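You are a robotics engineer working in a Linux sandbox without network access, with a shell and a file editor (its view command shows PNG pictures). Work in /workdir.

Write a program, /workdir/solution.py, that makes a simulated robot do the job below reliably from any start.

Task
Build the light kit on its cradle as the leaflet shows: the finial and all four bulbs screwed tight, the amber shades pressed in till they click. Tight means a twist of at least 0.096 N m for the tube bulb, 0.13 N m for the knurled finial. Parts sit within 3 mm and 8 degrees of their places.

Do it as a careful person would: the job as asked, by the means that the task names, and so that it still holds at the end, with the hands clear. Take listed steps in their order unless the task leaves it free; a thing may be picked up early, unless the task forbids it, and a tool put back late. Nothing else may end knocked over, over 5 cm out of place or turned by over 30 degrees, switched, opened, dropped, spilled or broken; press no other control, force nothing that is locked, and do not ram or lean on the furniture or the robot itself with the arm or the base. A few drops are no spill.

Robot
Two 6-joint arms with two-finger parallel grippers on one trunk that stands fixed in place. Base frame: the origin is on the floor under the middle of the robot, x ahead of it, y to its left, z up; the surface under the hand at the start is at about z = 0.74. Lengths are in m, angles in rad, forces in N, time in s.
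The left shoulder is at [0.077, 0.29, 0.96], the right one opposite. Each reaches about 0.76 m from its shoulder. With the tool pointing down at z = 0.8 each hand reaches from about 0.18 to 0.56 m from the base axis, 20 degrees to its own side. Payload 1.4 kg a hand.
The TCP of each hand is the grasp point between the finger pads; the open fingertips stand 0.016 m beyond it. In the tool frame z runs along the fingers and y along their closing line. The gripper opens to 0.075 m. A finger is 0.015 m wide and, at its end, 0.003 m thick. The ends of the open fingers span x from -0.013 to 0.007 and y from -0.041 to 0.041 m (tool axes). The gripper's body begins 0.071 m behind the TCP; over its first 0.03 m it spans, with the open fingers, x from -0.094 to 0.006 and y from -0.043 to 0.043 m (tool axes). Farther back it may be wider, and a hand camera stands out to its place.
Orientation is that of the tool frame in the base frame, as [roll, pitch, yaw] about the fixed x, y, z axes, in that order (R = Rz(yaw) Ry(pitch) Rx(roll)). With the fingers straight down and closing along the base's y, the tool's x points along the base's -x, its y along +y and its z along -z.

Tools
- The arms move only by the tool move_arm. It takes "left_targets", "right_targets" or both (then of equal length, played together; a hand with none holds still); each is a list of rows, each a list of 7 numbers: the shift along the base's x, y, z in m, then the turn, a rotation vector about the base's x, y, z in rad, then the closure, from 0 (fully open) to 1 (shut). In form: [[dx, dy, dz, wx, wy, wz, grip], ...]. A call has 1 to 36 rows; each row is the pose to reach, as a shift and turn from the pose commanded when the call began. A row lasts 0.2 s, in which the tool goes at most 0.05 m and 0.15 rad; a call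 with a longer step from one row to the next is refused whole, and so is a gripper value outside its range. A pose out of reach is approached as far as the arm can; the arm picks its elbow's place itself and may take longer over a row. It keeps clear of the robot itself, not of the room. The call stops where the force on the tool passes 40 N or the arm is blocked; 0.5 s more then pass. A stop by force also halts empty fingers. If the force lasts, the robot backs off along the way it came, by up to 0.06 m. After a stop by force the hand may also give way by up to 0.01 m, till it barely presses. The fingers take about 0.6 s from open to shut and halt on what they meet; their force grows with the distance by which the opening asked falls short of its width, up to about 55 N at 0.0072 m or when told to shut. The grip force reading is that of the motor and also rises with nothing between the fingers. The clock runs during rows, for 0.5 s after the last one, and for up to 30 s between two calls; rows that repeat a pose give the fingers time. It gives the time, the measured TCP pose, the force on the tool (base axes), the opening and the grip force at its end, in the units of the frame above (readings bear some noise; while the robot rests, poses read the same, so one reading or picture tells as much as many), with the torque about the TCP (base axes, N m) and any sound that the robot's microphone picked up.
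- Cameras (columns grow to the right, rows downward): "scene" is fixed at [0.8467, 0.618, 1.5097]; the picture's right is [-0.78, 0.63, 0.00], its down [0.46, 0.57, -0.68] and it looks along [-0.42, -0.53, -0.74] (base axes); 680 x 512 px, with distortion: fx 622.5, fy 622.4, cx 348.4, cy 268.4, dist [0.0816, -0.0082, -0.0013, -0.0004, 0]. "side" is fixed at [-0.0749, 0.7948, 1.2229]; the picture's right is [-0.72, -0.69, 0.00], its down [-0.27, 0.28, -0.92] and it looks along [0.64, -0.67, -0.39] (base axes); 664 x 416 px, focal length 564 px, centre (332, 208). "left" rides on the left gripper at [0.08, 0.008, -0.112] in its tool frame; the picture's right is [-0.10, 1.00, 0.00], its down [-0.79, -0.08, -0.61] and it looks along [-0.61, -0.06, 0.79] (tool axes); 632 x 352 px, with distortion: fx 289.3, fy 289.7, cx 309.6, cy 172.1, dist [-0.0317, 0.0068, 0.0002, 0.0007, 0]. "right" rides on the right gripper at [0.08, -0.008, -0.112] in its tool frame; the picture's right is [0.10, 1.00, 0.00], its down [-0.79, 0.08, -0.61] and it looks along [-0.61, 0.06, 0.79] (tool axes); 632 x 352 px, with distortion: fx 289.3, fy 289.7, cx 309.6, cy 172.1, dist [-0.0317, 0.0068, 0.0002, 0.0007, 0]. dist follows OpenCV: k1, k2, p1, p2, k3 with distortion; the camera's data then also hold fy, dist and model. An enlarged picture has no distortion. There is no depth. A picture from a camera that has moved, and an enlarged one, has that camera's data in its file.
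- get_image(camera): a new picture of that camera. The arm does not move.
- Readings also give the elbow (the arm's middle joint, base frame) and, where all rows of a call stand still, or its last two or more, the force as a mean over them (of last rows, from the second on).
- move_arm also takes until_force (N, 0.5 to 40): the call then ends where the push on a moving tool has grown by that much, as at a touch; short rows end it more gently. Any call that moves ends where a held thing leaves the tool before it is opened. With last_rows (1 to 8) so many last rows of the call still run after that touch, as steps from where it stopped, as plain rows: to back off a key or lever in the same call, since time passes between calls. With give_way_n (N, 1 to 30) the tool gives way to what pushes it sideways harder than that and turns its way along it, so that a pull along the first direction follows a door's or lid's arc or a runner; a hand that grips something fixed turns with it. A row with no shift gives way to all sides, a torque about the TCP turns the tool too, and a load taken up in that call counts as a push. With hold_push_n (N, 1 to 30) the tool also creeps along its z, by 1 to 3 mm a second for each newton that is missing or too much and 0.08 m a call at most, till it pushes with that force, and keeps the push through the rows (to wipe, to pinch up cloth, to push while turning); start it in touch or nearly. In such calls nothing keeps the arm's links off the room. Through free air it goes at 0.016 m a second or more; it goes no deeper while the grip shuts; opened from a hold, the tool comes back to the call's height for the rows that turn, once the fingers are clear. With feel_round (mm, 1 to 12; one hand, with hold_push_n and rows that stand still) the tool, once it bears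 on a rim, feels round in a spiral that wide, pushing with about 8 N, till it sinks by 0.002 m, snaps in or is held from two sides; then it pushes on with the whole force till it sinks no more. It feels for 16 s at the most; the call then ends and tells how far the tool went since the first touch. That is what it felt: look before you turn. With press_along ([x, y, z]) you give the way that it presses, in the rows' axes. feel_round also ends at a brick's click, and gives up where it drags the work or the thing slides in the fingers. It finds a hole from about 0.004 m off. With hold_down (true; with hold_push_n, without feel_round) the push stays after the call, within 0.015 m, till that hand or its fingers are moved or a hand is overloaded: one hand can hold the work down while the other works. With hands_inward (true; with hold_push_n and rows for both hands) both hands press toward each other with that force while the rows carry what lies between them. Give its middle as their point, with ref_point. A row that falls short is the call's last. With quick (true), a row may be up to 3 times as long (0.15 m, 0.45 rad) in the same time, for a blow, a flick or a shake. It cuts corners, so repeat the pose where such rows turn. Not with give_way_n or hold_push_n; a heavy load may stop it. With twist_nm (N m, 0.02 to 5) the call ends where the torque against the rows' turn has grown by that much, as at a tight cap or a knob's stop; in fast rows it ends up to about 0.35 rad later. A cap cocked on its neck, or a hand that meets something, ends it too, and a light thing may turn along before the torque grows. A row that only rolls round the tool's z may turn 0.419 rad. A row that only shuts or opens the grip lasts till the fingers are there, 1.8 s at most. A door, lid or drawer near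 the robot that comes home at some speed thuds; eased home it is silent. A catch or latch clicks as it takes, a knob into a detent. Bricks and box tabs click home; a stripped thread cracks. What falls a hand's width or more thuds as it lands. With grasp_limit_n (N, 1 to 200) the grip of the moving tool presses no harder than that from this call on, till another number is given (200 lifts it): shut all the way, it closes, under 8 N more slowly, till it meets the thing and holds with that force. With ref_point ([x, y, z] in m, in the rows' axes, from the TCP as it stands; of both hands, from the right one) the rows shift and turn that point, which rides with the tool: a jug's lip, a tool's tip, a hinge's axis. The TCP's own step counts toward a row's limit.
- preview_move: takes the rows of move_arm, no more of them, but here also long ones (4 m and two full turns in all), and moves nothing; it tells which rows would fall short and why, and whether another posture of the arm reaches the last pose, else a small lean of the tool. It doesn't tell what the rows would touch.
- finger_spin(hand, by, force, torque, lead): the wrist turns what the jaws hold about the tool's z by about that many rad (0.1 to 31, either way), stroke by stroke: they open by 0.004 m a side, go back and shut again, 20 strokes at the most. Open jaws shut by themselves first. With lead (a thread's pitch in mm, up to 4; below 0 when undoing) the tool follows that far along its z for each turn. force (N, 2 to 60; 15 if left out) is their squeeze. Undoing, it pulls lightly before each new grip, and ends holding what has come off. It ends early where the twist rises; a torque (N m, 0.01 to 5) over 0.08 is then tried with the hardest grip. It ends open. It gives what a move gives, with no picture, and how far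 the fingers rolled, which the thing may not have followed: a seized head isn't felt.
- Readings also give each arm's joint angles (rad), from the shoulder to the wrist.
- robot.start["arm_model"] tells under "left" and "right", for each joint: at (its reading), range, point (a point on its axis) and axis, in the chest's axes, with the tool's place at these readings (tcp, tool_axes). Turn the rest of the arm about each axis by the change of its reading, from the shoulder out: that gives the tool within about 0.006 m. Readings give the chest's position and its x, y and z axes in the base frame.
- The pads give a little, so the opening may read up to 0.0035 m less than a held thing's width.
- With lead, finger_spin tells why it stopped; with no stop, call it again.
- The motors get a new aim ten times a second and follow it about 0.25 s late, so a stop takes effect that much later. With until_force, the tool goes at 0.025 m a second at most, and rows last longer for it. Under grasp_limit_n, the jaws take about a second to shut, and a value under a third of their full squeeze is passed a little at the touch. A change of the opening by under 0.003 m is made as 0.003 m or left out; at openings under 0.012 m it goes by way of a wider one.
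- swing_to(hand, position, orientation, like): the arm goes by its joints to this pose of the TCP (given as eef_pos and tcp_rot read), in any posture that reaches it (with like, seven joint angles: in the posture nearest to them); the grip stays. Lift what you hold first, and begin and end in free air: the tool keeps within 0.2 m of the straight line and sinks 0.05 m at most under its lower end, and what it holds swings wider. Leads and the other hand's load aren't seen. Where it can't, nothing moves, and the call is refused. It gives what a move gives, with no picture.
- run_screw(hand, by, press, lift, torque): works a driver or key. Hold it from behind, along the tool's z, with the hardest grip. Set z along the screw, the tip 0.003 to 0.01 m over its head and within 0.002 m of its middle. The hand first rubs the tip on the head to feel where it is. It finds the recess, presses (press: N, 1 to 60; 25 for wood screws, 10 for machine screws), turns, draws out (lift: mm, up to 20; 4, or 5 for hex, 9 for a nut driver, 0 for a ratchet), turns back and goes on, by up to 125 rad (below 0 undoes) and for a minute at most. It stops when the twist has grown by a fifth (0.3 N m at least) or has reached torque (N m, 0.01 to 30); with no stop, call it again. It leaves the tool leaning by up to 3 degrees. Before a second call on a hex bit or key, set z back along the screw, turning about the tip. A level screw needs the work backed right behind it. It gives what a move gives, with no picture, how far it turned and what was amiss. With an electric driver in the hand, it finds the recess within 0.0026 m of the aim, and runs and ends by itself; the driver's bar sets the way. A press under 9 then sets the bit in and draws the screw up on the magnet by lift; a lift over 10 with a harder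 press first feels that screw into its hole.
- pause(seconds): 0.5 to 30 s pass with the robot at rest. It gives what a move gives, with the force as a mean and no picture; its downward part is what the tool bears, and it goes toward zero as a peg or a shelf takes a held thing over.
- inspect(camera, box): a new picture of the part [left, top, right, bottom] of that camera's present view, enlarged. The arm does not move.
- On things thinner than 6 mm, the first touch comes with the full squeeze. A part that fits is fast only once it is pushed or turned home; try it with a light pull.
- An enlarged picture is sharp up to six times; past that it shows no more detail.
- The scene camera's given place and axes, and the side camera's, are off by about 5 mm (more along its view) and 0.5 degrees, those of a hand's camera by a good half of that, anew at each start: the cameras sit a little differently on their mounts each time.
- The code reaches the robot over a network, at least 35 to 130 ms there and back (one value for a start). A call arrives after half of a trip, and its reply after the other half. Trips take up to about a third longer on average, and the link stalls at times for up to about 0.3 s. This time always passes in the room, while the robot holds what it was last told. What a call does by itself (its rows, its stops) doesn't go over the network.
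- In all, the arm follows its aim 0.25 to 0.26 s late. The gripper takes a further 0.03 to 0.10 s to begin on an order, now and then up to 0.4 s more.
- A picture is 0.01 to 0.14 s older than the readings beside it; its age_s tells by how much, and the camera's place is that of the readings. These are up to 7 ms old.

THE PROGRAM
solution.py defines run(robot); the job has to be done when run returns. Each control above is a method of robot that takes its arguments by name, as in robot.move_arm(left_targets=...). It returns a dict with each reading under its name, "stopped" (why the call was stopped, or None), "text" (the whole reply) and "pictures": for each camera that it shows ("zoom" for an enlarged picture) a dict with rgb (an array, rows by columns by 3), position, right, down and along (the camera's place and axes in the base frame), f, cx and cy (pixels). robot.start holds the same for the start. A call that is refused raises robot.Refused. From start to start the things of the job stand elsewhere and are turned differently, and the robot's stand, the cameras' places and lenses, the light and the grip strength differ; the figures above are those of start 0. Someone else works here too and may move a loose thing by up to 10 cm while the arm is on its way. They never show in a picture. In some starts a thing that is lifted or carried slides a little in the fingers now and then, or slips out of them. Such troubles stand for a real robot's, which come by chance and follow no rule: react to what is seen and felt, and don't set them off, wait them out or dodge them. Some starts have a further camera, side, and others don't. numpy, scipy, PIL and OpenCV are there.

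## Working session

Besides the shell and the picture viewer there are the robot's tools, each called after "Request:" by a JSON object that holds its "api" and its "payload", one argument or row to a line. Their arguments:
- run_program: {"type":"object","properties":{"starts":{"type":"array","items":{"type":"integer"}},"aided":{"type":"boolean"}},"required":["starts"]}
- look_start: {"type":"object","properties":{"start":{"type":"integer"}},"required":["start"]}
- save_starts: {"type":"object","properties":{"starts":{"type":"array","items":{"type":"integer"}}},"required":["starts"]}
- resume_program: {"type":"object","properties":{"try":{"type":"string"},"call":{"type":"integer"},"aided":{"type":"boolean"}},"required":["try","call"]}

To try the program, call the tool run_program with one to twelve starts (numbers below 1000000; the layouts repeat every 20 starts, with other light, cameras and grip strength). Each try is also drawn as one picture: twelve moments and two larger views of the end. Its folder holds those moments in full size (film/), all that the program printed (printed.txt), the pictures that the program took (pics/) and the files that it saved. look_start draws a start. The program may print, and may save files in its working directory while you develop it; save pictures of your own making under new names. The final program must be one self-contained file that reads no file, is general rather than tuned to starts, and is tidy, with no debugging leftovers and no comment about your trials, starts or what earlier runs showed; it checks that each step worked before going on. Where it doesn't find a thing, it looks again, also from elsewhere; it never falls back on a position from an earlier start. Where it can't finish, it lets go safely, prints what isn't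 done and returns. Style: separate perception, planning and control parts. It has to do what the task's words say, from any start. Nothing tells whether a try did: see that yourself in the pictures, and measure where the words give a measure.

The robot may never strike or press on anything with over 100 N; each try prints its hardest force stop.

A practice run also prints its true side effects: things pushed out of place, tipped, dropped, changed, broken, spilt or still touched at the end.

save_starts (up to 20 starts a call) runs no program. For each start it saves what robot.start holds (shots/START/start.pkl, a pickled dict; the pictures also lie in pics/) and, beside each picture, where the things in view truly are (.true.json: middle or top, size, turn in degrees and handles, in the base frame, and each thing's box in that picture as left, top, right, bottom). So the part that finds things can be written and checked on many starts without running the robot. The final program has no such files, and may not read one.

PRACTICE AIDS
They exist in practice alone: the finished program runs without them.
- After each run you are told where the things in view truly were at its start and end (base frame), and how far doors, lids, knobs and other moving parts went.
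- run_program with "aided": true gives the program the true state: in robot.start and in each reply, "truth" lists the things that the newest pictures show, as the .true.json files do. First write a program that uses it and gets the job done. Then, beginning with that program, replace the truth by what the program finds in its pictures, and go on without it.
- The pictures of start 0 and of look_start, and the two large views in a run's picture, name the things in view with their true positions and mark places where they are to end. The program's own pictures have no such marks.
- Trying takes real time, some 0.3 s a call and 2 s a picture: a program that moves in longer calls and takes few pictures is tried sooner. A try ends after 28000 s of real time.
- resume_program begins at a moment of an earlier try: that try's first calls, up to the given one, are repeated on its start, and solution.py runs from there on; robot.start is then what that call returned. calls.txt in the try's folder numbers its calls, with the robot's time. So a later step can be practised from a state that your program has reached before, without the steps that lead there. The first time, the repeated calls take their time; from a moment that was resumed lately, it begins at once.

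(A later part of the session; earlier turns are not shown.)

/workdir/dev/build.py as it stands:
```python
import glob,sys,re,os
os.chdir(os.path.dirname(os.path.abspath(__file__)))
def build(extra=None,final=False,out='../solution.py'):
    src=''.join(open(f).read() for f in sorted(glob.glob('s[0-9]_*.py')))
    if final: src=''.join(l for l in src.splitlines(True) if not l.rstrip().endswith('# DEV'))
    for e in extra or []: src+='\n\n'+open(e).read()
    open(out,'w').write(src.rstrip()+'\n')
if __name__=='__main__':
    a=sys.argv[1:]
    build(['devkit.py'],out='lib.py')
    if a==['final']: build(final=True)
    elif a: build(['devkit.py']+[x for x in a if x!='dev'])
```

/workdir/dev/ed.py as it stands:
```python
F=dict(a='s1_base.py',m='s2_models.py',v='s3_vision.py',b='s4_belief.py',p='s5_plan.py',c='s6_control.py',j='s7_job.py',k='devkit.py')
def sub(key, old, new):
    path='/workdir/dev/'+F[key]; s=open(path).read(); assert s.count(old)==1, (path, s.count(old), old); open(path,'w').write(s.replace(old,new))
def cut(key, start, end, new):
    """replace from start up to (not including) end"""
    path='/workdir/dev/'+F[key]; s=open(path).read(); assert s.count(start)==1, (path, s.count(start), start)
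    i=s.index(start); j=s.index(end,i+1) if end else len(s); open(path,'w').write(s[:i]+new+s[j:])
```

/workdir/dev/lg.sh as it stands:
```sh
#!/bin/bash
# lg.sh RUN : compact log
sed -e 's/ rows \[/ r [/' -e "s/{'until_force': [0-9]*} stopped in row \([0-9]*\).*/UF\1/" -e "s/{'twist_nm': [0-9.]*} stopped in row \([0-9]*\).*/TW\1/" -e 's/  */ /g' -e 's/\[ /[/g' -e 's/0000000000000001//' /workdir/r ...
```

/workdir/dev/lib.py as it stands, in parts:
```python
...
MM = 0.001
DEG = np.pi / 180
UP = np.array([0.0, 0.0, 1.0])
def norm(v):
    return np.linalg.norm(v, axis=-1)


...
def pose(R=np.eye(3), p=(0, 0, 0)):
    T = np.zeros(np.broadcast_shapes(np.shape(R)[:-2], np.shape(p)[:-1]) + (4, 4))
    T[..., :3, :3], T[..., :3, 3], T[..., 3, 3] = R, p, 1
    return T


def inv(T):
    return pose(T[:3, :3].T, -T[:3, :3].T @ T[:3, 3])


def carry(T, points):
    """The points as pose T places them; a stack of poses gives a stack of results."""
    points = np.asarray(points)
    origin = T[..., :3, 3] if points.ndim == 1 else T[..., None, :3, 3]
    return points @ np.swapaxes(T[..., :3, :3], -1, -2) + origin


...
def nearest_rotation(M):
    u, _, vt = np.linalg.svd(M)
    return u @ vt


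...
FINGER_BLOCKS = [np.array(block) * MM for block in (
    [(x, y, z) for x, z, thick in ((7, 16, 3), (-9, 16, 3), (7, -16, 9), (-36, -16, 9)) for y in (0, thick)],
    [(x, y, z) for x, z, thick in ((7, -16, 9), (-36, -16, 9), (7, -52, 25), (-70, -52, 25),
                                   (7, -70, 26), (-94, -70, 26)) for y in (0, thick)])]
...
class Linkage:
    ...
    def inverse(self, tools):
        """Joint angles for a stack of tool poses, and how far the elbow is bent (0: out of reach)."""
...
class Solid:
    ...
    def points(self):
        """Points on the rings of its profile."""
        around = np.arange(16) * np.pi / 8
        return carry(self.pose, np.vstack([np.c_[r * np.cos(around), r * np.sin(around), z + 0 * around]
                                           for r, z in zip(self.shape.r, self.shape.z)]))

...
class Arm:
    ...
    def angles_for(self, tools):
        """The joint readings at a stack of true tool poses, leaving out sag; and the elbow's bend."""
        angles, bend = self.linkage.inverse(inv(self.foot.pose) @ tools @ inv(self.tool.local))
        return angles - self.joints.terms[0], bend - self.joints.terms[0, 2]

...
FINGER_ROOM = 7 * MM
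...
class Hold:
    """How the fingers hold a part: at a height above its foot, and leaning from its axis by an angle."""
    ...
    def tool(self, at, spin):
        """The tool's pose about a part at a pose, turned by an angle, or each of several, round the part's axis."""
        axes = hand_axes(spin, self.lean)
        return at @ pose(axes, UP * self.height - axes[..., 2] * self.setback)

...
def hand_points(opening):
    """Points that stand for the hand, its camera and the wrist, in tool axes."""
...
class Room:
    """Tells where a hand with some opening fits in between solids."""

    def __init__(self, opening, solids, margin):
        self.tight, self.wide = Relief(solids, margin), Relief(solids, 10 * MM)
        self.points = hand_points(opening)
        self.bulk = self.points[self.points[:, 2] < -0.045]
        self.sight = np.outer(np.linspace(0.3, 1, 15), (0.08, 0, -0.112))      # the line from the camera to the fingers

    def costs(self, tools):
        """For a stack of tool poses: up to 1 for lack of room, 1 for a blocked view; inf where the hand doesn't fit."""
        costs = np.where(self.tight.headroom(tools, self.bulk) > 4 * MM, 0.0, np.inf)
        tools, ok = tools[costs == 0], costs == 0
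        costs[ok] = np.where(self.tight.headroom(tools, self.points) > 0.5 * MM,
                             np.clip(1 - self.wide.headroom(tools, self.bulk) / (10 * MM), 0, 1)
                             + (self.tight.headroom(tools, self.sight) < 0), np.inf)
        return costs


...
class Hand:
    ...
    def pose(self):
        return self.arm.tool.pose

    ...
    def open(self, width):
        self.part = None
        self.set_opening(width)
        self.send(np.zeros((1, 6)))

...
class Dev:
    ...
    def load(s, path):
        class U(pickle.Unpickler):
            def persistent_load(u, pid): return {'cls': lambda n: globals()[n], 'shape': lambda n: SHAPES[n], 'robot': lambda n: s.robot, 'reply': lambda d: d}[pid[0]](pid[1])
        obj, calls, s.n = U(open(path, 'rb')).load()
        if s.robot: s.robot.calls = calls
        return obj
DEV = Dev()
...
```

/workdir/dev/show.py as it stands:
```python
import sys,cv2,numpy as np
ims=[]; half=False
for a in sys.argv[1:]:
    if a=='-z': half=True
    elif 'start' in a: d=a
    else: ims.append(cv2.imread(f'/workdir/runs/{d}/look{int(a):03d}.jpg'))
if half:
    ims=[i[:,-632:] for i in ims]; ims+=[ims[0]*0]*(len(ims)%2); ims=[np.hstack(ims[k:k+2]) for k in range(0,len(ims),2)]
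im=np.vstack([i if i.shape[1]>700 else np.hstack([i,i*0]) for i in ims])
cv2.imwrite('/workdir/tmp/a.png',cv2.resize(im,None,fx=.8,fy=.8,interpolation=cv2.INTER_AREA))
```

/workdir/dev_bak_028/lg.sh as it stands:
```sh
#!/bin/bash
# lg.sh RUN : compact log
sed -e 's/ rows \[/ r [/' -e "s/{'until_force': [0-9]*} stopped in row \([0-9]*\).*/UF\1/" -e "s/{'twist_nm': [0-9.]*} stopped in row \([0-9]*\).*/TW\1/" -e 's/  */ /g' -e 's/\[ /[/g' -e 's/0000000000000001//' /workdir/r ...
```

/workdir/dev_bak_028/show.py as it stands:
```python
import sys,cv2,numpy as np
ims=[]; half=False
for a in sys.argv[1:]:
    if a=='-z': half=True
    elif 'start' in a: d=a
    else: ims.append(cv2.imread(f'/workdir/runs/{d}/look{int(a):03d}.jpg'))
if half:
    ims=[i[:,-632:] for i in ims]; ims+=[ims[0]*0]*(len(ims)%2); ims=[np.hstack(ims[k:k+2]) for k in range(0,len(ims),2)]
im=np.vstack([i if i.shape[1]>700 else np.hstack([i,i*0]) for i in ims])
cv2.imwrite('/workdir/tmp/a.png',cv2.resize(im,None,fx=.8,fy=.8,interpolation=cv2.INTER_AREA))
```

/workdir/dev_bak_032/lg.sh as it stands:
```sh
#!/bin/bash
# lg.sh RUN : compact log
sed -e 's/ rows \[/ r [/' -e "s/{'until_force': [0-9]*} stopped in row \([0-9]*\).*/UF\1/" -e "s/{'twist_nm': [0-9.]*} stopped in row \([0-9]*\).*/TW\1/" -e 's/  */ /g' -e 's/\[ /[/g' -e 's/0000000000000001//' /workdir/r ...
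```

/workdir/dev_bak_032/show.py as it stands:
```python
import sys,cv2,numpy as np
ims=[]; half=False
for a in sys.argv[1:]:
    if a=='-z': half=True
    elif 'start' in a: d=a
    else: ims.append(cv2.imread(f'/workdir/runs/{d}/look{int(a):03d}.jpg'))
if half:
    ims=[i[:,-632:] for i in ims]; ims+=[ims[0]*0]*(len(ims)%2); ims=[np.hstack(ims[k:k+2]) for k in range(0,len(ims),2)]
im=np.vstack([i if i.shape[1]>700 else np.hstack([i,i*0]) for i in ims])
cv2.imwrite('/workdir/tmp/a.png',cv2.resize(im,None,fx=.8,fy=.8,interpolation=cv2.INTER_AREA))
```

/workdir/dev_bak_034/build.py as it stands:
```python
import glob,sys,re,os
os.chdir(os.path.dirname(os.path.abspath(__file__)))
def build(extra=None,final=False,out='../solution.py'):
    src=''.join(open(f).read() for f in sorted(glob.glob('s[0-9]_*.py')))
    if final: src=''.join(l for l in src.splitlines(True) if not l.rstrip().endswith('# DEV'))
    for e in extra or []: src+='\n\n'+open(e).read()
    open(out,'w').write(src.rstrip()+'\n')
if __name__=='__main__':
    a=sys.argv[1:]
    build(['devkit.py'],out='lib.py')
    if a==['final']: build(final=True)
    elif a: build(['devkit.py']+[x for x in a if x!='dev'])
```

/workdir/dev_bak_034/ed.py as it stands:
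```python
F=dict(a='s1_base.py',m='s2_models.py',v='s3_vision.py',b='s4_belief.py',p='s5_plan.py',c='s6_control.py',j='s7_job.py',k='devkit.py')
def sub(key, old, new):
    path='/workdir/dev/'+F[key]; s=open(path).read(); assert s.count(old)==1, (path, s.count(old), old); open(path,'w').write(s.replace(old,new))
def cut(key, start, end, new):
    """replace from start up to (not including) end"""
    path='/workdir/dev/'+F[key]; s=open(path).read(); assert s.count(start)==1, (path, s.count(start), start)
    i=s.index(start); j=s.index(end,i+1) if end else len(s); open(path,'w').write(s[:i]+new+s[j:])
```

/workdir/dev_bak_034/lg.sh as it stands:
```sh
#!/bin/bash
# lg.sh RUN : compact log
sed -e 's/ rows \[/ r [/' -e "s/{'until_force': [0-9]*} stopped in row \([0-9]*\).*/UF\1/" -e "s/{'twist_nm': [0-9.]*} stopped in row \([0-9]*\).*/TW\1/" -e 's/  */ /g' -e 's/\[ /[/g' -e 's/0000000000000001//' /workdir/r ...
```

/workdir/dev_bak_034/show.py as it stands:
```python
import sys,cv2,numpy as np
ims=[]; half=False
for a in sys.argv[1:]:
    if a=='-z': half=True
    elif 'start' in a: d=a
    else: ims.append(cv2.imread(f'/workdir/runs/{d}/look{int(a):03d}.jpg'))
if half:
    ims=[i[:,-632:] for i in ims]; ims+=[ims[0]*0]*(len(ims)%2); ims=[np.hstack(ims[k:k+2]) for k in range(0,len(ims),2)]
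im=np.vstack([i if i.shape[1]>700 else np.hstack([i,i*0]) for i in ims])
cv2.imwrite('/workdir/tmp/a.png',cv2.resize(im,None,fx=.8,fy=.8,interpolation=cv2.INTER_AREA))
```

```bash
cd /workdir && dev/lg.sh 035_start60 170 | sed -n '/DROP neck/,$p' | head -90
```

```text
[125 201s] DROP neck [-96. 8. 128.]
[126 205s] heard thud
Setback: injected
[131 209s] rivals 4 0 0.20
[131 209s] rivals 4 0 0.18
[131 209s] rivals 4 1 0.13
[131 209s] rivals 2 0 0.12
[131 209s] rivals 1 0 0.12
[131 209s] rivals 2 1 0.11
[132 209s] rival neck [-104. -298. 9.] [-0.99 -0.16 0. ] 0.09 0.21
[132 209s] lean neck [-102. -303. 14.] [-0.95 -0.28 -0.13] 0.12 0.49
[132 209s] rivals 1 0 0.11
[132 209s] rivals 1 0 0.11
[134 215s] rivals 4 4 0.30
[135 215s] rival neck [-133. 10. 9.] [-1. -0.02 0. ] 0.66 0.43
[135 215s] rival neck [-142. 18. 9.] [-0.16 -0.99 0. ] 0.09 0.22
[135 215s] rival neck [-144. 3. 9.] [-0.05 1. 0. ] 0.16 0.21
[135 215s] rival neck [-149. 12. 0.] [0. 0. 1.] 0.16 0.24
[135 215s] lean neck [-133. 10. 9.] [-1. -0.01 0.01] 0.65 0.43
[135 215s] lean neck [-148. 9. 3.] [0.29 0.19 0.94] 0.44 0.42
[135 215s] fitted #50 neck [-133.5 10.3 8.9] tilt [-1. -0.01 0. ] sup 0.88
[135 215s] missing []
[135 215s] PLAN neck left [-134. 10.][-1. -0.01 0. ] c4.02 h13 l-45 b12 1/45 -135/-45 [-135. -135.]
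[138 224s] seen #51 neck [-132.9 10. 9. ] tilt [-1. -0.01 -0. ] sup 0.91
[141 228s] seen #52 neck [-133.1 10.2 8.7] tilt [-1. -0.01 0.01] sup 0.80
[141 228s] line [1.15 0.41 0.15 1.09 9.96 2.19]
[148 235s] held #53 neck [-135.6 12.1 46.8] tilt [-1. 0. 0.02] sup 0.93
[157 248s] over #55 neck [0.4 0.4 103.7] tilt [0.2 -0.4] sup 0.91
[158 250s] l 5 r [-4.68 -5.8 115.98] F [0.3 -1.1 -1.7] T [0.02 0.03 0. ] w 17.2 g 17 UF3
[159 252s] l 4 r [-5.16 -5.88 100.47] F [0.6 -0.3 0.3] T [-0.01 -0.01 -0.01] w 17.2 g 16 UF3
[160 253s] l 3 r [-5.16 -5.99 99.97] F [-1.2 0.6 -0.1] T [0.02 0.05 0.02] w 17.2 g 17 UF2
[160 253s] down #55 neck [0.7 -0.3 79.7] tilt [-0.2 -0.2] sup 0.91
[173 264s] unsettled [0.19 -0.64 -0.32 -1.77 -1.17 -1.59] [-2.64 -1.07 -1.32 0.55 0.97 0.33]
[173 264s] over #57 neck [0.8 1.7 102.8] tilt [0.1 -0.1] sup 0.90
[174 266s] l 5 r [-4.33 -3.35 118.19] F [-0.1 0.8 -0.4] T [0.01 0. 0.02] w 17.2 g 16 UF3
[175 267s] l 5 r [-3.93 -3.05 117.05] F [-0.6 0.6 0. ] T [-0.02 0. 0.01] w 17.2 g 16 UF3
[176 269s] l 4 r [-4.33 -2.85 116.68] F [-0.8 0.9 0.5] T [0. -0.01 0.03] w 17.2 g 16 UF2
[176 269s] down #57 neck [1.7 2.9 96.6] tilt [-0.7 -0.2] sup 0.90
[186 276s] over #59 neck [0.1 -0.1 100.6] tilt [0.1 -0.1] sup 0.93
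[187 279s] l 5 r [-5.62 -6.75 100.35] F [0.1 0.7 -0.4] T [0.01 0. -0.01] w 17.2 g 16 UF5
[188 280s] l 3 r [-5.09 -5.73 100.19] F [0. 0.2 0.3] T [0.01 -0.02 -0.01] w 17.2 g 16 UF2
[188 280s] down #59 neck [0.8 -0.1 80.1] tilt [-0.3 -0. ] sup 0.93
[199 289s] over #61 neck [2.4 2.5 102.6] tilt [0.2 -0. ] sup 0.87
[200 290s] l 5 r [-3.12 -3.03 117.94] F [0.4 -0.9 0.3] T [0.02 -0.02 -0.01] w 17.2 g 15 UF3
[201 292s] l 5 r [-3.44 -3.09 117.49] F [0.3 -1. 0.6] T [0.04 0.02 0.04] w 17.2 g 16 UF2
[201 292s] down #61 neck [2.4 2.9 97.5] tilt [-0.1 -0.9] sup 0.87
[208 296s] over #63 neck [-0.8 -1.2 104.8] tilt [-0. -0.] sup 0.91
[209 299s] l 5 r [-6.09 -7.07 100.82] F [0.4 -0.2 0.2] T [0. 0. -0.03] w 17.2 g 16 UF4
[210 300s] l 3 r [-6.03 -6.87 100.81] F [-0.4 -0.8 0.9] T [-0.15 0.17 0.01] w 17.2 g 16 UF3
[210 300s] down #63 neck [-0.1 -1.2 80.9] tilt [-0.3 -0.2] sup 0.91
Setback: the neck doesn't go down onto the neck
[225 318s] unsettled [0.42 -0.48 -0.06 -1.65 -1.22 -1.43] [2.08 0.26 3.36 -7.16 2.06 4.9 ]
[225 318s] over #65 neck [-133.5 10.7 13.8] tilt [-1. -0.01 0.01] sup 0.68
[226 319s] l 1 r [-151.6 9.64 15.95] F [0.2 0.1 0.7] T [0.01 0. 0. ] w 17.2 g 16 UF1
[226 319s] down #65 neck [-131.3 9.9 7.8] tilt [-1. -0.01 0. ] sup 0.68
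[230 322s] seen #66 neck [-130.6 9.7 8.5] tilt [-1. -0.01 0.02] sup 0.85
[230 322s] PLAN neck left [-131. 10.][-1. -0.01 0.02] c4.01 h13 l-45 b12 1/44 -135/-45 [-135. -135.]
[233 324s] seen #67 neck [-129.9 9.6 8.4] tilt [-1. -0.01 0. ] sup 0.94
[236 327s] seen #68 neck [-129.9 9.7 8.3] tilt [-1. -0.01 0.02] sup 0.83
[236 327s] line [-2.34 1.53 -4.05 8.27 18.77 -1.4 ]
[243 334s] held #69 neck [-132.7 10.2 46.2] tilt [-1. -0. 0.03] sup 0.92
[255 350s] over #71 neck [0.1 -0.9 102. ] tilt [0. 0.] sup 0.88
[256 353s] l 5 r [-5.67 -6.16 100.54] F [0. -1.9 1.3] T [-0.03 0.12 0.05] w 17.2 g 16 UF4
[257 354s] l 3 r [-5.65 -5.43 100.22] F [-0.3 -0.5 0.4] T [0.01 0.01 0.04] w 17.2 g 16 UF2
[257 354s] down #71 neck [0.4 0.5 81.1] tilt [0. 0.1] sup 0.88
[268 362s] over #73 neck [1.9 1.1 101.7] tilt [0.2 -0.1] sup 0.89
[269 364s] l 5 r [-4.97 -3.35 116.63] F [0.1 0.1 0.6] T [0.05 -0.01 0. ] w 17.2 g 16 UF3
[270 366s] l 5 r [-4.69 -6.9 100.39] F [0.7 -0.8 -0.1] T [-0.03 0.03 0.07] w 17.2 g 16 UF4
[271 367s] l 3 r [-4.9 -7.01 100.19] F [0.1 -0.2 0.1] T [-0.04 0.03 0.02] w 17.2 g 16 UF2
[271 367s] down #73 neck [1. -1.1 81.1] tilt [0.2 0.1] sup 0.89
[280 374s] over #75 neck [0.3 0.2 103.4] tilt [-0.2 0.3] sup 0.88
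[281 376s] l 5 r [-5.44 -6.29 99.81] F [0.1 -0.5 -0.1] T [0.04 -0.02 -0.02] w 17.2 g 16 UF4
[282 378s] l 3 r [-5.34 -6.39 99.41] F [-0.7 0.6 0.1] T [0. 0. 0.] w 17.2 g 16 UF2
[282 378s] down #75 neck [0.5 -0.5 80.4] tilt [0.3 -0.1] sup 0.88
[293 386s] over #77 neck [1.8 2.3 101.2] tilt [0.3 -0.1] sup 0.89
[294 388s] l 5 r [-4.04 -3.55 116.49] F [0. -1.3 0.4] T [-0.02 -0.02 0. ] w 17.2 g 16 UF3
[295 389s] l 4 r [-3.86 -4.19 115.98] F [-1.1 -0.8 0.7] T [-0.05 0. 0. ] w 17.2 g 16 UF2
[295 389s] down #77 neck [2.3 2. 97.1] tilt [-0.7 -0.9] sup 0.89
[306 398s] over #79 neck [-0.5 -0.9 102.5] tilt [0.1 0. ] sup 0.91
[307 400s] l 5 r [-5.75 -7.25 100.65] F [1.1 -0.1 -0.2] T [-0.01 0. 0.02] w 17.2 g 16 UF4
[308 401s] l 3 r [-5.7 -6.53 100.99] F [0.9 -0.7 -0.3] T [0.04 0.03 -0.02] w 17.2 g 16 UF2
[308 401s] down #79 neck [0.4 -0.5 82. ] tilt [-0.3 -0.3] sup 0.91
Setback: the neck doesn't go down onto the neck
[318 415s] over #81 neck [-130.1 9.5 12.7] tilt [-1. -0.02 0.02] sup 0.73
[320 416s] down #81 neck [-124.9 7.5 7.8] tilt [-1. -0.01 -0.01] sup 0.73
[323 419s] JUMP neck 0.24>0.09 [7. -3. 0. 0. 0. 0.]
[324 419s] seen #82 neck [-123.7 7.2 8.1] tilt [-1. -0.01 0.01] sup 0.71
[326 423s] rivals 2 2 0.38
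[327 423s] rival neck [-123. 7. 9.] [-1. -0.01 0. ] 0.74 0.42
[327 423s] rival neck [-135. 19. 9.] [-0.31 -0.95 0. ] 0.29 0.13
```

```bash
cd /workdir && dev/lg.sh 035_start66 170 | sed -n '/DROP neck/,$p' | grep -e PLAN -e down | head -20; cd dev; cat > t80.py <<'E'
from lib import *
h=Hold('neck',13*MM,-45*DEG)
T=h.tool(pose(p=UP*66*MM),-135*DEG)
print(T.round(3), h.setback)
for name,P in dict(palm=np.array(list(itertools.product((-94, 7), (0,), (-71, -125)))) * MM, f=FINGER_BLOCKS[1]).items():
    w=carry(T,P); print(name, np.c_[P*1000,norm(w[:,:2])*1000,w[:,2]*1000].round(1))
E
python3 t80.py; ls ../runs/035_start60/film | head -20; python3 show.py 035_start60 55 56
```

```text
[105 152s] PLAN neck left [-151. 69.][-1. -0.05 0. ] c4.08 h13 l-50 b12 3/40 -135/-50 [-135. -135.]
[115 164s] PLAN neck left [-134. 8.][-0.98 0.19 -0.01] c4.09 h13 l-50 b12 -11/41 -135/-50 [-135. -135.]
[141 198s] down #52 neck [0.9 -1.1 91.6] tilt [-0.3 0. ] sup 0.91
[153 208s] down #54 neck [1. -1.1 92.5] tilt [-0.3 -0.1] sup 0.90
[162 216s] down #56 neck [0.9 -1.2 91.5] tilt [0.1 0.2] sup 0.91
[173 225s] down #58 neck [3.3 2.9 98.9] tilt [-0.3 -0.3] sup 0.92
[187 237s] down #60 neck [0. -0.3 92.3] tilt [-0.4 -0.4] sup 0.93
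Setback: the neck doesn't go down onto the neck
[199 251s] down #62 neck [-132.3 6.2 8.5] tilt [-0.98 0.19 0.01] sup 0.75
[206 256s] PLAN neck left [-130. 5.][-0.98 0.19 -0. ] c4.08 h13 l-50 b12 -11/40 -135/-50 [-135. -135.]
[235 292s] down #70 neck [0.9 -1. 91.9] tilt [-0.4 -0.3] sup 0.93
[250 305s] down #72 neck [0.4 -0.5 91. ] tilt [-0.3 -0.5] sup 0.91
[260 313s] down #74 neck [0.4 0.1 90.2] tilt [-0.2 0.1] sup 0.92
[275 325s] down #76 neck [2.1 0.4 97.9] tilt [-0.3 -0.1] sup 0.91
[288 335s] down #78 neck [-0.1 -1.4 91.2] tilt [-0.6 -0.2] sup 0.91
Setback: the neck doesn't go down onto the neck
[299 347s] down #80 neck [-130.4 6.2 8.7] tilt [-0.98 0.19 0.01] sup 0.77
[306 353s] PLAN neck left [-129. 6.][-0.98 0.19 0. ] c4.09 h13 l-50 b12 -11/40 -135/-50 [-135. -135.]
[333 390s] down #88 neck [-0.3 -0.8 91.7] tilt [0.1 -0.1] sup 0.96
[347 401s] down #90 neck [1.4 1.6 96.9] tilt [-0.7 -0.9] sup 0.96
[[ 0.5   0.71  0.5  -0.01]
 [ 0.5  -0.71  0.5  -0.01]
 [ 0.71  0.   -0.71  0.09]
 [ 0.    0.    0.    1.  ]] 0.012393398282201786
palm [[ -94.     0.   -71.   125.4   71.5]
 [ -94.     0.  -125.   163.6  109.7]
 [   7.     0.   -71.    54.   142.9]
 [   7.     0.  -125.    92.2  181.1]]
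f [[  7.    0.  -16.   15.1 104. ]
 [  7.    9.  -16.   17.6 104. ]
 [-36.    0.  -16.   45.5  73.6]
 [-36.    9.  -16.   46.4  73.6]
 [  7.    0.  -52.   40.6 129.5]
 [  7.   25.  -52.   47.7 129.5]
 [-70.    0.  -52.   95.   75. ]
 [-70.   25.  -52.   98.3  75. ]
 [  7.    0.  -70.   53.3 142.2]
 [  7.   26.  -70.   59.3 142.2]
 [-94.    0.  -70.  124.7  70.8]
 [-94.   26.  -70.  127.4  70.8]]
00_0s.png
01_23s.png
02_61s.png
03_95s.png
04_133s.png
05_177s.png
06_245s.png
07_301s.png
08_403s.png
09_500s.png
10_614s.png
11_635s.png
```

```bash
cd /workdir/dev && python3 dry.py 0 > ../tmp/dry_before.txt 2>&1; PYTHONPATH=. python3 - <<'E'
from ed import *
sub('p','''    """Tells where a hand with some opening fits in between solids."""
''','''    """Tells where a hand with some opening fits in between solids, also once it has shut on a part."""
''')
sub('p','''        self.bulk = self.points[self.points[:, 2] < -0.045]
''','''        both = np.unique(np.vstack([self.points, hand_points(max(opening - 2 * FINGER_ROOM, 0))]), axis=0)
        self.bulk = both[both[:, 2] < -0.045]
''')
E
python3 build.py; python3 dry.py 0 > ../tmp/dry_after.txt 2>&1; diff ../tmp/dry_before.txt ../tmp/dry_after.txt; cat ../tmp/dry_after.txt | cut -c1-150
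```

```text
1c1
< cap left [-140.    0.] c0.65 h5 l15 b14 -25/15 -15/15 [-100.   65.] 0.2s
---
> cap left [-140.    0.] c0.65 h5 l15 b14 -25/15 -15/15 [-100.   65.] 0.1s
4,5c4,5
< far right cup left [ -20. -180.] c1.66 h8 l40 b13 -10/40 -20/40 [-65. -15.] 0.6s
< far left cup left [ -20. -270.] c2.10 h8 l40 b13 -85/40 20/40 [15. 55.] 0.4s
---
> far right cup left [ -20. -180.] c1.66 h8 l40 b13 -10/40 -20/40 [-65. -15.] 0.5s
> far left cup left [ -20. -270.] c2.10 h8 l40 b13 -85/40 20/40 [15. 55.] 0.5s
7,12c7,12
< board[ -23. -156.    0.][0. 0. 1.] right [  70. -180.] c1.32 h8 l40 b13 35/40 90/40 [ 80. 105.] 1.2s | near left cup left [ -23. -156.] c0.67 h8 l20 b12 -30/20 -10/20 [-115.   95.] 0.2s
< far right sleeve left [-110.  310.] c0.73 h24 l40 b11 25/40 -20/40 [-65.  20.] 0.5s
< far left sleeve left [-110.  252.] c0.41 h24 l30 b11 20/30 -5/30 [-55.  40.] 0.6s
< near right sleeve left [-110.  136.] c0.14 h24 l15 b10 20/15 -30/15 [-140.   80.] 0.7s
< near left sleeve left [-110.  194.] c0.22 h24 l20 b10 -10/20 -10/20 [-115.  100.] 0.4s
< far right bulb left [-110. -314.] c1.90 h46 l45 b4 -25/45 -20/45 [-70.  25.] 1.6s | work 1.74 h46 l45 b4 -20/45 -20/45 [-75.  30.]
---
> board[ -23. -156.    0.][0. 0. 1.] right [  70. -180.] c1.32 h8 l40 b13 35/40 90/40 [ 80. 105.] 1.7s | near left cup left [ -23. -156.] c0.67 h8 l20 b12 -30/20 -10/20 [-115.   95.] 0.2s
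> far right sleeve left [-110.  310.] c0.73 h24 l40 b11 25/40 -20/40 [-65.  20.] 0.8s
> far left sleeve left [-110.  252.] c0.41 h24 l30 b11 20/30 -5/30 [-55.  40.] 0.7s
> near right sleeve left [-110.  136.] c0.16 h24 l15 b10 25/15 -30/15 [-140.   80.] 0.7s
> near left sleeve left [-110.  194.] c0.22 h24 l20 b10 -10/20 -10/20 [-115.  100.] 0.5s
> far right bulb left [-110. -314.] c1.90 h46 l45 b4 -25/45 -20/45 [-70.  25.] 1.8s | work 1.74 h46 l45 b4 -20/45 -20/45 [-75.  30.]
14c14
< near right bulb left [-110. -188.] c0.49 h46 l15 b0 -45/15 -30/15 [-140.   80.] 2.6s | work 0.49 h46 l15 b0 -30/15 -30/15 [-140.   80.]
---
> near right bulb left [-110. -188.] c0.49 h46 l15 b0 -45/15 -30/15 [-140.   80.] 2.7s | work 0.49 h46 l15 b0 -30/15 -30/15 [-140.   80.]
16,19c16,19
< far right shade left [-25. 270.] c1.15 h78 l50 b0 10/50 -20/50 [-55. -20.] 0.9s | work 0.93 h78 l45 b0 -20/45 -20/45 [-70. -20.]
< far left shade left [ 70. 270.] c0.94 h78 l45 b0 10/45 -20/45 [-50. -20.] 0.8s | work 0.59 h78 l35 b0 -20/35 -20/35 [-65. -15.]
< near right shade left [ 70. 175.] c0.41 h78 l30 b0 5/30 -30/30 [-95.  40.] 0.7s | work 0.10 h78 l15 b0 -30/15 -30/15 [-140.   80.]
< near left shade left [-25. 175.] c0.10 h78 l15 b0 5/15 -10/15 [-75.  60.] 0.6s | work 0.01 h78 l5 b0 -10/5 -10/5 [-125.  105.]
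---
> far right shade left [-25. 270.] c1.15 h78 l50 b0 10/50 -20/50 [-55. -20.] 0.8s | work 0.93 h78 l45 b0 -20/45 -20/45 [-70. -20.]
> far left shade left [ 70. 270.] c0.94 h78 l45 b0 10/45 -20/45 [-50. -20.] 1.0s | work 0.59 h78 l35 b0 -20/35 -20/35 [-65. -15.]
> near right shade left [ 70. 175.] c0.41 h78 l30 b0 5/30 -30/30 [-95.  40.] 1.0s | work 0.10 h78 l15 b0 -30/15 -30/15 [-140.   80.]
> near left shade left [-25. 175.] c0.10 h78 l15 b0 5/15 -10/15 [-75.  60.] 0.7s | work 0.01 h78 l5 b0 -10/5 -10/5 [-125.  105.]
cap left [-140.    0.] c0.65 h5 l15 b14 -25/15 -15/15 [-100.   65.] 0.1s
neck left [-140.   68.] c0.18 h13 l20 b8 -10/20 -15/20 [-100.   65.] 0.3s
finial left [-140.  -68.] c0.81 h9 l25 b11 -35/25 -15/25 [-100.   65.] 0.4s | work 0.62 h9 l20 b11 -15/20 -15/20 [-115.   80.]
far right cup left [ -20. -180.] c1.66 h8 l40 b13 -10/40 -20/40 [-65. -15.] 0.5s
far left cup left [ -20. -270.] c2.10 h8 l40 b13 -85/40 20/40 [15. 55.] 0.5s
near right cup right [  70. -270.] c0.71 h8 l30 b13 20/30 45/30 [ 0. 90.] 0.5s
board[ -23. -156.    0.][0. 0. 1.] right [  70. -180.] c1.32 h8 l40 b13 35/40 90/40 [ 80. 105.] 1.7s | near left cup left [ -23. -156.] c0.67 h8 l20 b
far right sleeve left [-110.  310.] c0.73 h24 l40 b11 25/40 -20/40 [-65.  20.] 0.8s
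far left sleeve left [-110.  252.] c0.41 h24 l30 b11 20/30 -5/30 [-55.  40.] 0.7s
near right sleeve left [-110.  136.] c0.16 h24 l15 b10 25/15 -30/15 [-140.   80.] 0.7s
near left sleeve left [-110.  194.] c0.22 h24 l20 b10 -10/20 -10/20 [-115.  100.] 0.5s
far right bulb left [-110. -314.] c1.90 h46 l45 b4 -25/45 -20/45 [-70.  25.] 1.8s | work 1.74 h46 l45 b4 -20/45 -20/45 [-75.  30.]
far left bulb left [-110. -251.] c1.43 h46 l35 b0 -55/35 -5/35 [-55.  45.] 1.8s | work 1.31 h46 l35 b0 -5/35 -5/35 [-65.  50.]
near right bulb left [-110. -188.] c0.49 h46 l15 b0 -45/15 -30/15 [-140.   80.] 2.7s | work 0.49 h46 l15 b0 -30/15 -30/15 [-140.   80.]
near left bulb left [-110. -125.] c0.56 h46 l5 b0 -80/5 -10/5 [-125.  105.] 1.4s | work 0.39 h46 l5 b0 -10/5 -10/5 [-125.  105.]
far right shade left [-25. 270.] c1.15 h78 l50 b0 10/50 -20/50 [-55. -20.] 0.8s | work 0.93 h78 l45 b0 -20/45 -20/45 [-70. -20.]
far left shade left [ 70. 270.] c0.94 h78 l45 b0 10/45 -20/45 [-50. -20.] 1.0s | work 0.59 h78 l35 b0 -20/35 -20/35 [-65. -15.]
near right shade left [ 70. 175.] c0.41 h78 l30 b0 5/30 -30/30 [-95.  40.] 1.0s | work 0.10 h78 l15 b0 -30/15 -30/15 [-140.   80.]
near left shade left [-25. 175.] c0.10 h78 l15 b0 5/15 -10/15 [-75.  60.] 0.7s | work 0.01 h78 l5 b0 -10/5 -10/5 [-125.  105.]
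```

```bash
cd /workdir && grep -h -e bears -e sits runs/035_*/log.txt | cut -c1-150 | head -50; dev/lg.sh 035_start42 170 | sed -n '/DROP finial/,$p' | grep -v -e rival -e 'lean ' | head -50
```

```text
[190 248s] sits #63 finial [ 1.   1.4 94.7] tilt [-0.4 -0.2] sup 0.90
[195 233s] sits #60 finial [-1.2  0.9 96.9] tilt [-0.2 -0. ] sup 0.84
[211 246s] sits #63 finial [ 0.5  1.5 95.4] tilt [-0.8 -1.4] sup 0.90
[151 181s] bears [  2.84  -1.59   1.67  -3.91 -15.44  -5.47] [ 18.12  -4.81   7.5  -30.03 -84.65  -4.7 ]
[182 218s] bears [ 18.76  -5.2    5.2  -27.72 -82.63   1.48] [ 19.3   -5.08   6.84 -27.73 -83.15   0.7 ]
[236 280s] sits #70 finial [ 0.2  1.4 94.7] tilt [-0.2 -0. ] sup 0.80
[181 250s] sits #60 finial [ 1.3  1.7 94.8] tilt [-0.6 -0.3] sup 0.93
[188 237s] sits #62 finial [ 0.3  1.2 94.8] tilt [-0.5 -0.3] sup 0.71
[218 280s] sits #68 finial [ 0.4  0.7 95. ] tilt [ 0.  -0.5] sup 0.63
[529 721s] sits #130 finial [-1.1  2.4 98.1] tilt [-0.2 -0.8] sup 0.61
[542 733s] sits #133 finial [ 1.4 -0.7 97.9] tilt [-0.2 -1.1] sup 0.58
[555 744s] sits #136 finial [ 0.9  1.4 97.5] tilt [-0.1 -2.1] sup 0.72
[565 752s] sits #139 finial [-1.6 -4.3 88.5] tilt [ 0.3 -0.7] sup 0.70
[585 770s] sits #142 finial [-0.4  1.3 96. ] tilt [-1.5 -2.3] sup 0.74
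[228 324s] sits #70 finial [ 1.1  1.6 95.3] tilt [-0.6 -1.4] sup 0.97
[290 428s] bears [  0.42   3.2  -23.46 -38.32  -3.72  15.56] [  0.5    3.56 -23.5  -37.69  -2.2   18.2 ]
[354 508s] sits #91 finial [ 1.1  1.5 95.1] tilt [-0.5 -0.9] sup 0.98
[183 227s] sits #61 finial [ 0.5  1.5 94.6] tilt [-0.7 -0.2] sup 0.89
[126 147s] DROP finial [-140. -69. 35.]
[127 148s] heard 
Setback: injected
[133 152s] fitted #48 finial [-144.7 -66.3 0. ] tilt [0. -0.] sup 0.72
[133 152s] missing []
[133 152s] PLAN finial left [-145. -66.] c0.63 h9 l20 b11 -30/20 -15/20 [-125. 90.]
[136 162s] seen #49 finial [-144.9 -65.8 0.6] tilt [-0. -0.] sup 0.67
[140 166s] seen #50 finial [-145.3 -65.7 0.4] tilt [-0. 0.] sup 0.44
[140 166s] line [0.86 0.67 0.37 1.7 0.33 0.01]
[144 170s] JUMP finial 0.29>0.06 [0. 0. -6. 0. 0. 0.]
[145 170s] held #51 finial [-148.3 -64.8 27.2] tilt [-0.6 -0.2] sup 0.63
[151 181s] bears [2.84 -1.59 1.67 -3.91 -15.44 -5.47] [18.12 -4.81 7.5 -30.03 -84.65 -4.7 ]
[152 182s] unsettled [17.02 -6.03 2.44 -23.38 -74.33 -10.32] [0. 0. 0. 0. 0. 0.]
Setback: the left hand doesn't get to its place
[161 191s] over #54 finial [-145.2 -66.4 6.5] tilt [0.2 0. ] sup 0.74
[162 192s] l 2 r [-150.22 -63.33 25. ] F [-0.2 -0.1 0.8] T [0.03 0.01 -0.01] w 20.9 g 53 UF2
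[162 192s] down #54 finial [-145.8 -66.5 -0.1] tilt [0.1 0.1] sup 0.74
[166 195s] seen #55 finial [-148.5 -65.2 0.5] tilt [-0.1 0.1] sup 0.66
[166 195s] PLAN finial left [-149. -65.] c0.58 h9 l15 b10 -65/15 -20/15 [-125. 95.]
[169 198s] seen #56 finial [-148.3 -65.2 0.4] tilt [-0.1 0.1] sup 0.66
[172 202s] seen #57 finial [-148.4 -65.3 0.4] tilt [-0. 0.1] sup 0.54
[172 202s] line [-2.81 0.81 -2.64 3.56 5.35 -4.87]
[177 206s] held #58 finial [-152. -64.3 32.6] tilt [0.5 0.6] sup 0.84
[182 218s] bears [18.76 -5.2 5.2 -27.72 -82.63 1.48] [19.3 -5.08 6.84 -27.73 -83.15 0.7 ]
[183 219s] unsettled [27.08 -7.15 5.86 -38.32 -115.97 -0.13] [0. 0. 0. 0. 0. 0.]
Setback: the left hand doesn't get to its place
[199 235s] unsettled [0.43 0.3 0.02 -1.26 -3.44 0.76] [-0.83 -1.47 3. -7.48 -5.45 -4.8 ]
[199 235s] over #61 finial [-148.9 -65.5 5.4] tilt [0.2 -0. ] sup 0.71
[202 238s] l 1 r [-149.5 -61.17 18.71] F [0.5 0.4 -0.2] T [0. -0.01 -0.01] w 20.7 g 53 UF1
[202 238s] down #61 finial [-147.2 -66.1 -0.6] tilt [-0.4 0.3] sup 0.71
[206 240s] seen #62 finial [-149. -65. 0.4] tilt [-0. 0.1] sup 0.65
[209 243s] fitted #64 finial [-148.1 -65.6 0. ] tilt [0. 0.] sup 0.71
[209 243s] missing []
[209 243s] PLAN finial left [-148. -66.] c0.59 h9 l15 b10 -65/15 -20/15 [-125. 90.]
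[212 254s] seen #65 finial [-148.8 -65.4 0.2] tilt [-0. 0.] sup 0.67
[215 257s] seen #66 finial [-148.8 -65.5 0.2] tilt [0. 0.] sup 0.46
[215 257s] line [0.11 -1.21 0.3 -4.21 5.44 -3.58]
[221 262s] held #67 finial [-150.6 -65.4 34.6] tilt [0.3 0.8] sup 0.84
[232 278s] over #69 finial [-0.1 -0.7 102.1] tilt [-0.1 -0. ] sup 0.82
[234 280s] down #69 finial [0.4 0.3 95.1] tilt [-0.2 0.1] sup 0.82
[236 280s] sits #70 finial [0.2 1.4 94.7] tilt [-0.2 -0. ] sup 0.80
[243 291s] seen #71 finial [0.4 -0.2 95. ] tilt [0.7 0.1] sup 0.82
Done: finial
The light kit is built.
failed []
```

```bash
cd /workdir && sed -n '143,156p;175,186p' runs/035_start42/calls.txt | cut -c1-260; grep -n -e '^\[14[0-9] ' -e '^\[15[0-9] ' runs/035_start42/log.txt | cut -c1-220; sed -n 1,200p dev/devkit.py | grep -n -A12 'def moved'
```

```text
143 169.7 s move_arm
144 169.8 s get_image
145 170.1 s inspect
146 176.5 s move_arm
147 177.3 s move_arm
148 177.3 s get_image
149 177.6 s inspect
150 179.9 s move_arm
151 181.0 s move_arm
152 181.8 s move_arm
153 182.6 s move_arm
154 182.6 s get_image
155 187.3 s move_arm
156 187.3 s get_image
175 206.1 s move_arm
176 206.1 s get_image
177 206.3 s inspect
178 212.8 s move_arm
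179 215.1 s move_arm
180 215.2 s get_image
181 215.5 s inspect
182 217.8 s move_arm
183 218.6 s move_arm
184 219.3 s move_arm
185 219.4 s get_image
186 224.9 s move_arm
124:[140 166s] seen #50 finial [-145.3  -65.7    0.4] tilt [-0.  0.] sup 0.44
125:[140 166s] line [0.86 0.67 0.37 1.7  0.33 0.01]
126:[144 170s] JUMP finial 0.29>0.06 [ 0.  0. -6.  0.  0.  0.]
127:[145 170s] held #51 finial [-148.3  -64.8   27.2] tilt [-0.6 -0.2] sup 0.63
128:[151 181s] bears [  2.84  -1.59   1.67  -3.91 -15.44  -5.47] [ 18.12  -4.81   7.5  -30.03 -84.65  -4.7 ]
129:[152 182s] unsettled [ 17.02  -6.03   2.44 -23.38 -74.33 -10.32] [0. 0. 0. 0. 0. 0.]
131:[154 183s] checkpoint setback
61:    def moved(s, hand, rows, options):
62-        r = hand.reply; h = hand.name
63-        if s.verbose > 1 or r['stopped'] or 'reach' in r['text'] or 'heard' in r:
64-            extra = [l for l in r['text'].split('\n') if not l.startswith(('left_', 'right_', 'time', 'chest', 'left joints', 'right joints'))]
65-            s.say(h[0], len(rows), 'rows', hand.pose[:3, 3] * 1000, 'F', np.array(r[h + '_contact_force']), 'T', np.array(r[h + '_ft_torque']), 'w %.1f g %.0f' % (r[h + '_grip_width'] * 1000, r[h + '_gripper_force']), options or '', *[e[:150] for e in extra])
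66-    def snapped(s, shift, doubt):
67-        m = shift @ np.linalg.solve(doubt + 4 * np.eye(2), shift)
68-        if m > 6: s.say('SURPRISE %.0f' % m, shift, np.sqrt(doubt.diagonal()))
69-    def sought(s, part, scores, slight, motions):
70-        if scores.max() > scores[slight].max() + 0.03: s.say('JUMP', part.kind, '%.2f>%.2f' % (scores.max(), scores[slight].max()), gap(part.pose, motions[scores.argmax()] @ part.pose) * 1000)
71-    def tell(s, tag, part):
72-        s.say(tag, '#%d' % s.n, part.kind, (part.foot * 1000).round(1), 'tilt', (part.axis[:2] / DEG).round(1) if part.upright else part.axis, 'sup %.2f' % part.support)
73-    def save(s, obj, tag=''):
```

```bash
cd /workdir && python3 dev/show.py 035_start42 51 52 53 58 59 60; ls runs/035_start42 | head -5; ls runs/035_start42/pics | wc -l
```

```text
calls.txt
ck0073.pkl
ck0087.pkl
ck0116.pkl
ck0128.pkl
256
```

View /workdir/tmp/a.png

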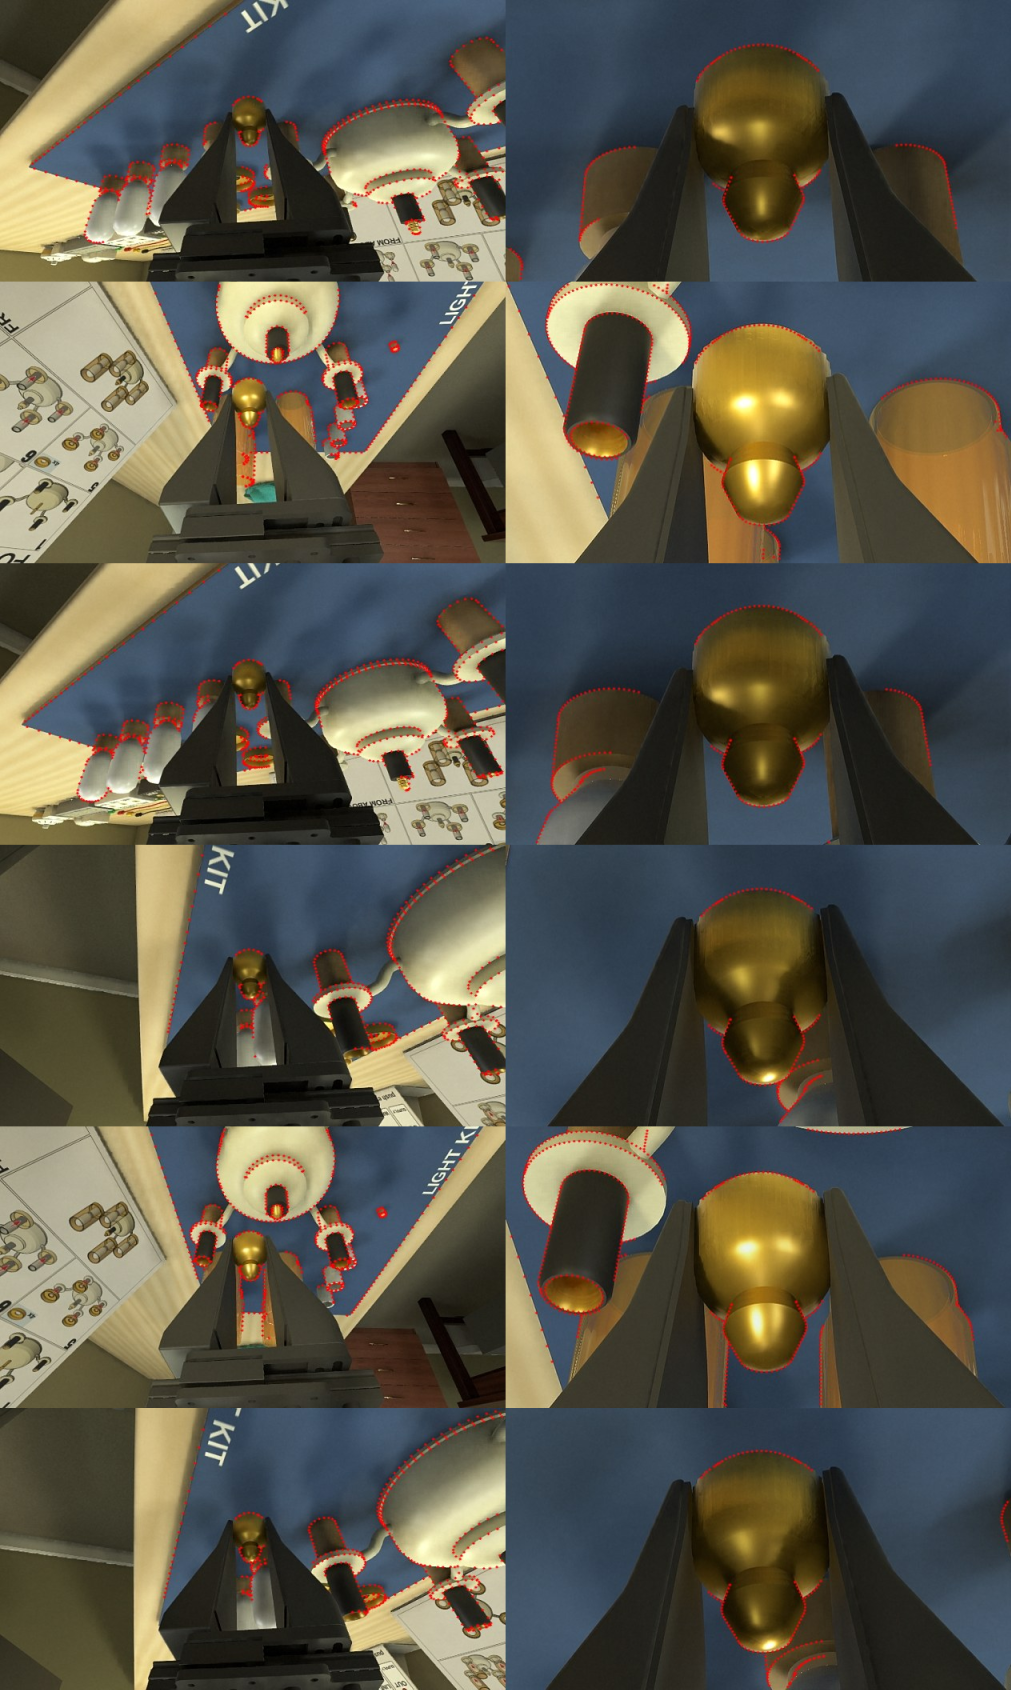

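```bash
cd /workdir/dev && sed -n 73,140p devkit.py; ls ../runs/035_start42/*.pkl; ls ../runs/035_start42/pics | sed -n '130,150p'
```

```text
    def save(s, obj, tag=''):
        class P(pickle.Pickler):
            def persistent_id(p, o):
                if isinstance(o, type) and globals().get(o.__name__) is o: return ('cls', o.__name__)
                if isinstance(o, Shape): return ('shape', [k for k, v in SHAPES.items() if v is o][0])
                if o is s.robot: return ('robot', '')
                if isinstance(o, dict) and 'pictures' in o and 'text' in o: return ('reply', {k: v for k, v in o.items() if k != 'pictures'})
        with open('ck%04d.pkl' % s.robot.calls, 'wb') as f: P(f).dump((obj, s.robot.calls, s.n))
        s.say('checkpoint', tag)
    def load(s, path):
        class U(pickle.Unpickler):
            def persistent_load(u, pid): return {'cls': lambda n: globals()[n], 'shape': lambda n: SHAPES[n], 'robot': lambda n: s.robot, 'reply': lambda d: d}[pid[0]](pid[1])
        obj, calls, s.n = U(open(path, 'rb')).load()
        if s.robot: s.robot.calls = calls
        return obj
DEV = Dev()
def nominal(scene):
    c = np.array([.523, .16]); parts = {}
    def add(k, x, y, z=0.):
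        t = scene.add(k, pose(p=(x - c[0], y - c[1], z)), spread((1, 1, .1), .1)); parts.setdefault(k, []).append(t)
    add('cap', .383, .16); add('neck', .383, .228); add('pin', .383, .228); add('finial', .383, .092)
    for x in (.503, .593):
        for y in (-.11, -.02): add('cup', x, y)
    for y in (.296, .354, .412, .47): add('sleeve', .413, y); add('peg', .413, y)
    for y in (.035, -.028, -.091, -.154): add('bulb', .413, y, .003); add('holder', .413, y)
    for x in (.498, .593):
        for y in (.335, .43): add('shade', x, y)
    return parts
../runs/035_start42/ck0073.pkl
../runs/035_start42/ck0087.pkl
../runs/035_start42/ck0116.pkl
../runs/035_start42/ck0128.pkl
../runs/035_start42/ck0154.pkl
../runs/035_start42/ck0185.pkl
../runs/035_start42/ck0243.pkl
../runs/035_start42/looks.pkl
111_zoom.png
114_left.json
114_left.png
115_zoom.json
115_zoom.png
121_left.json
121_left.png
122_zoom.json
122_zoom.png
124_left.json
124_left.png
125_zoom.json
125_zoom.png
128_left.json
128_left.png
129_zoom.json
129_zoom.png
134_left.json
134_left.png
135_zoom.json
135_zoom.png
```

```bash
cd /workdir/dev && cat > t81.py <<'E'
from lib import *
import json
DEV.robot=None
job=DEV.load('../runs/035_start42/ck0154.pkl')
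arm=job.scene.arms['left']
np.set_printoptions(precision=3,suppress=True,linewidth=150)
print(arm.linkage.range.T); print('terms',arm.joints.terms[:2]); print('now',arm.joints.angles)
import glob
for n in (148,154,180,185):
    j=json.load(open(f'../runs/035_start42/pics/{n}_left.json'))
    T=pose(nearest_rotation(np.array([j['right'],j['down'],j['along']]).T),j['position'])@inv(arm.given_mount)
    print(n,T[:3,3],arm.linkage.inverse(T[None]))
h=Hold('finial',9*MM,20*DEG)
for z in (.1275,.1075):
    T=h.tool(pose(p=UP*z),90*DEG)
    print(z,arm.angles_for(T[None]))
print(job.hand.reply['text'])
E
python3 t81.py
```

```text
[[-2.583 -1.536  0.035 -1.536  0.035 -2.059]
 [ 3.019  2.059  3.054  1.536  3.107  2.059]]
terms [[ 0.015 -0.004 -0.008  0.107  0.023  0.008]
 [ 0.     0.001  0.001  0.015  0.027 -0.   ]]
now [0.326 0.855 0.97  1.384 1.85  1.929]Traceback (most recent call last):
  File "/workdir/dev/t81.py", line 10, in <module>
    j=json.load(open(f'../runs/035_start42/pics/{n}_left.json'))
                ~~~~^^^^^^^^^^^^^^^^^^^^^^^^^^^^^^^^^^^^^^^^^^^
FileNotFoundError: [Errno 2] No such file or directory: '../runs/035_start42/pics/148_left.json'
```

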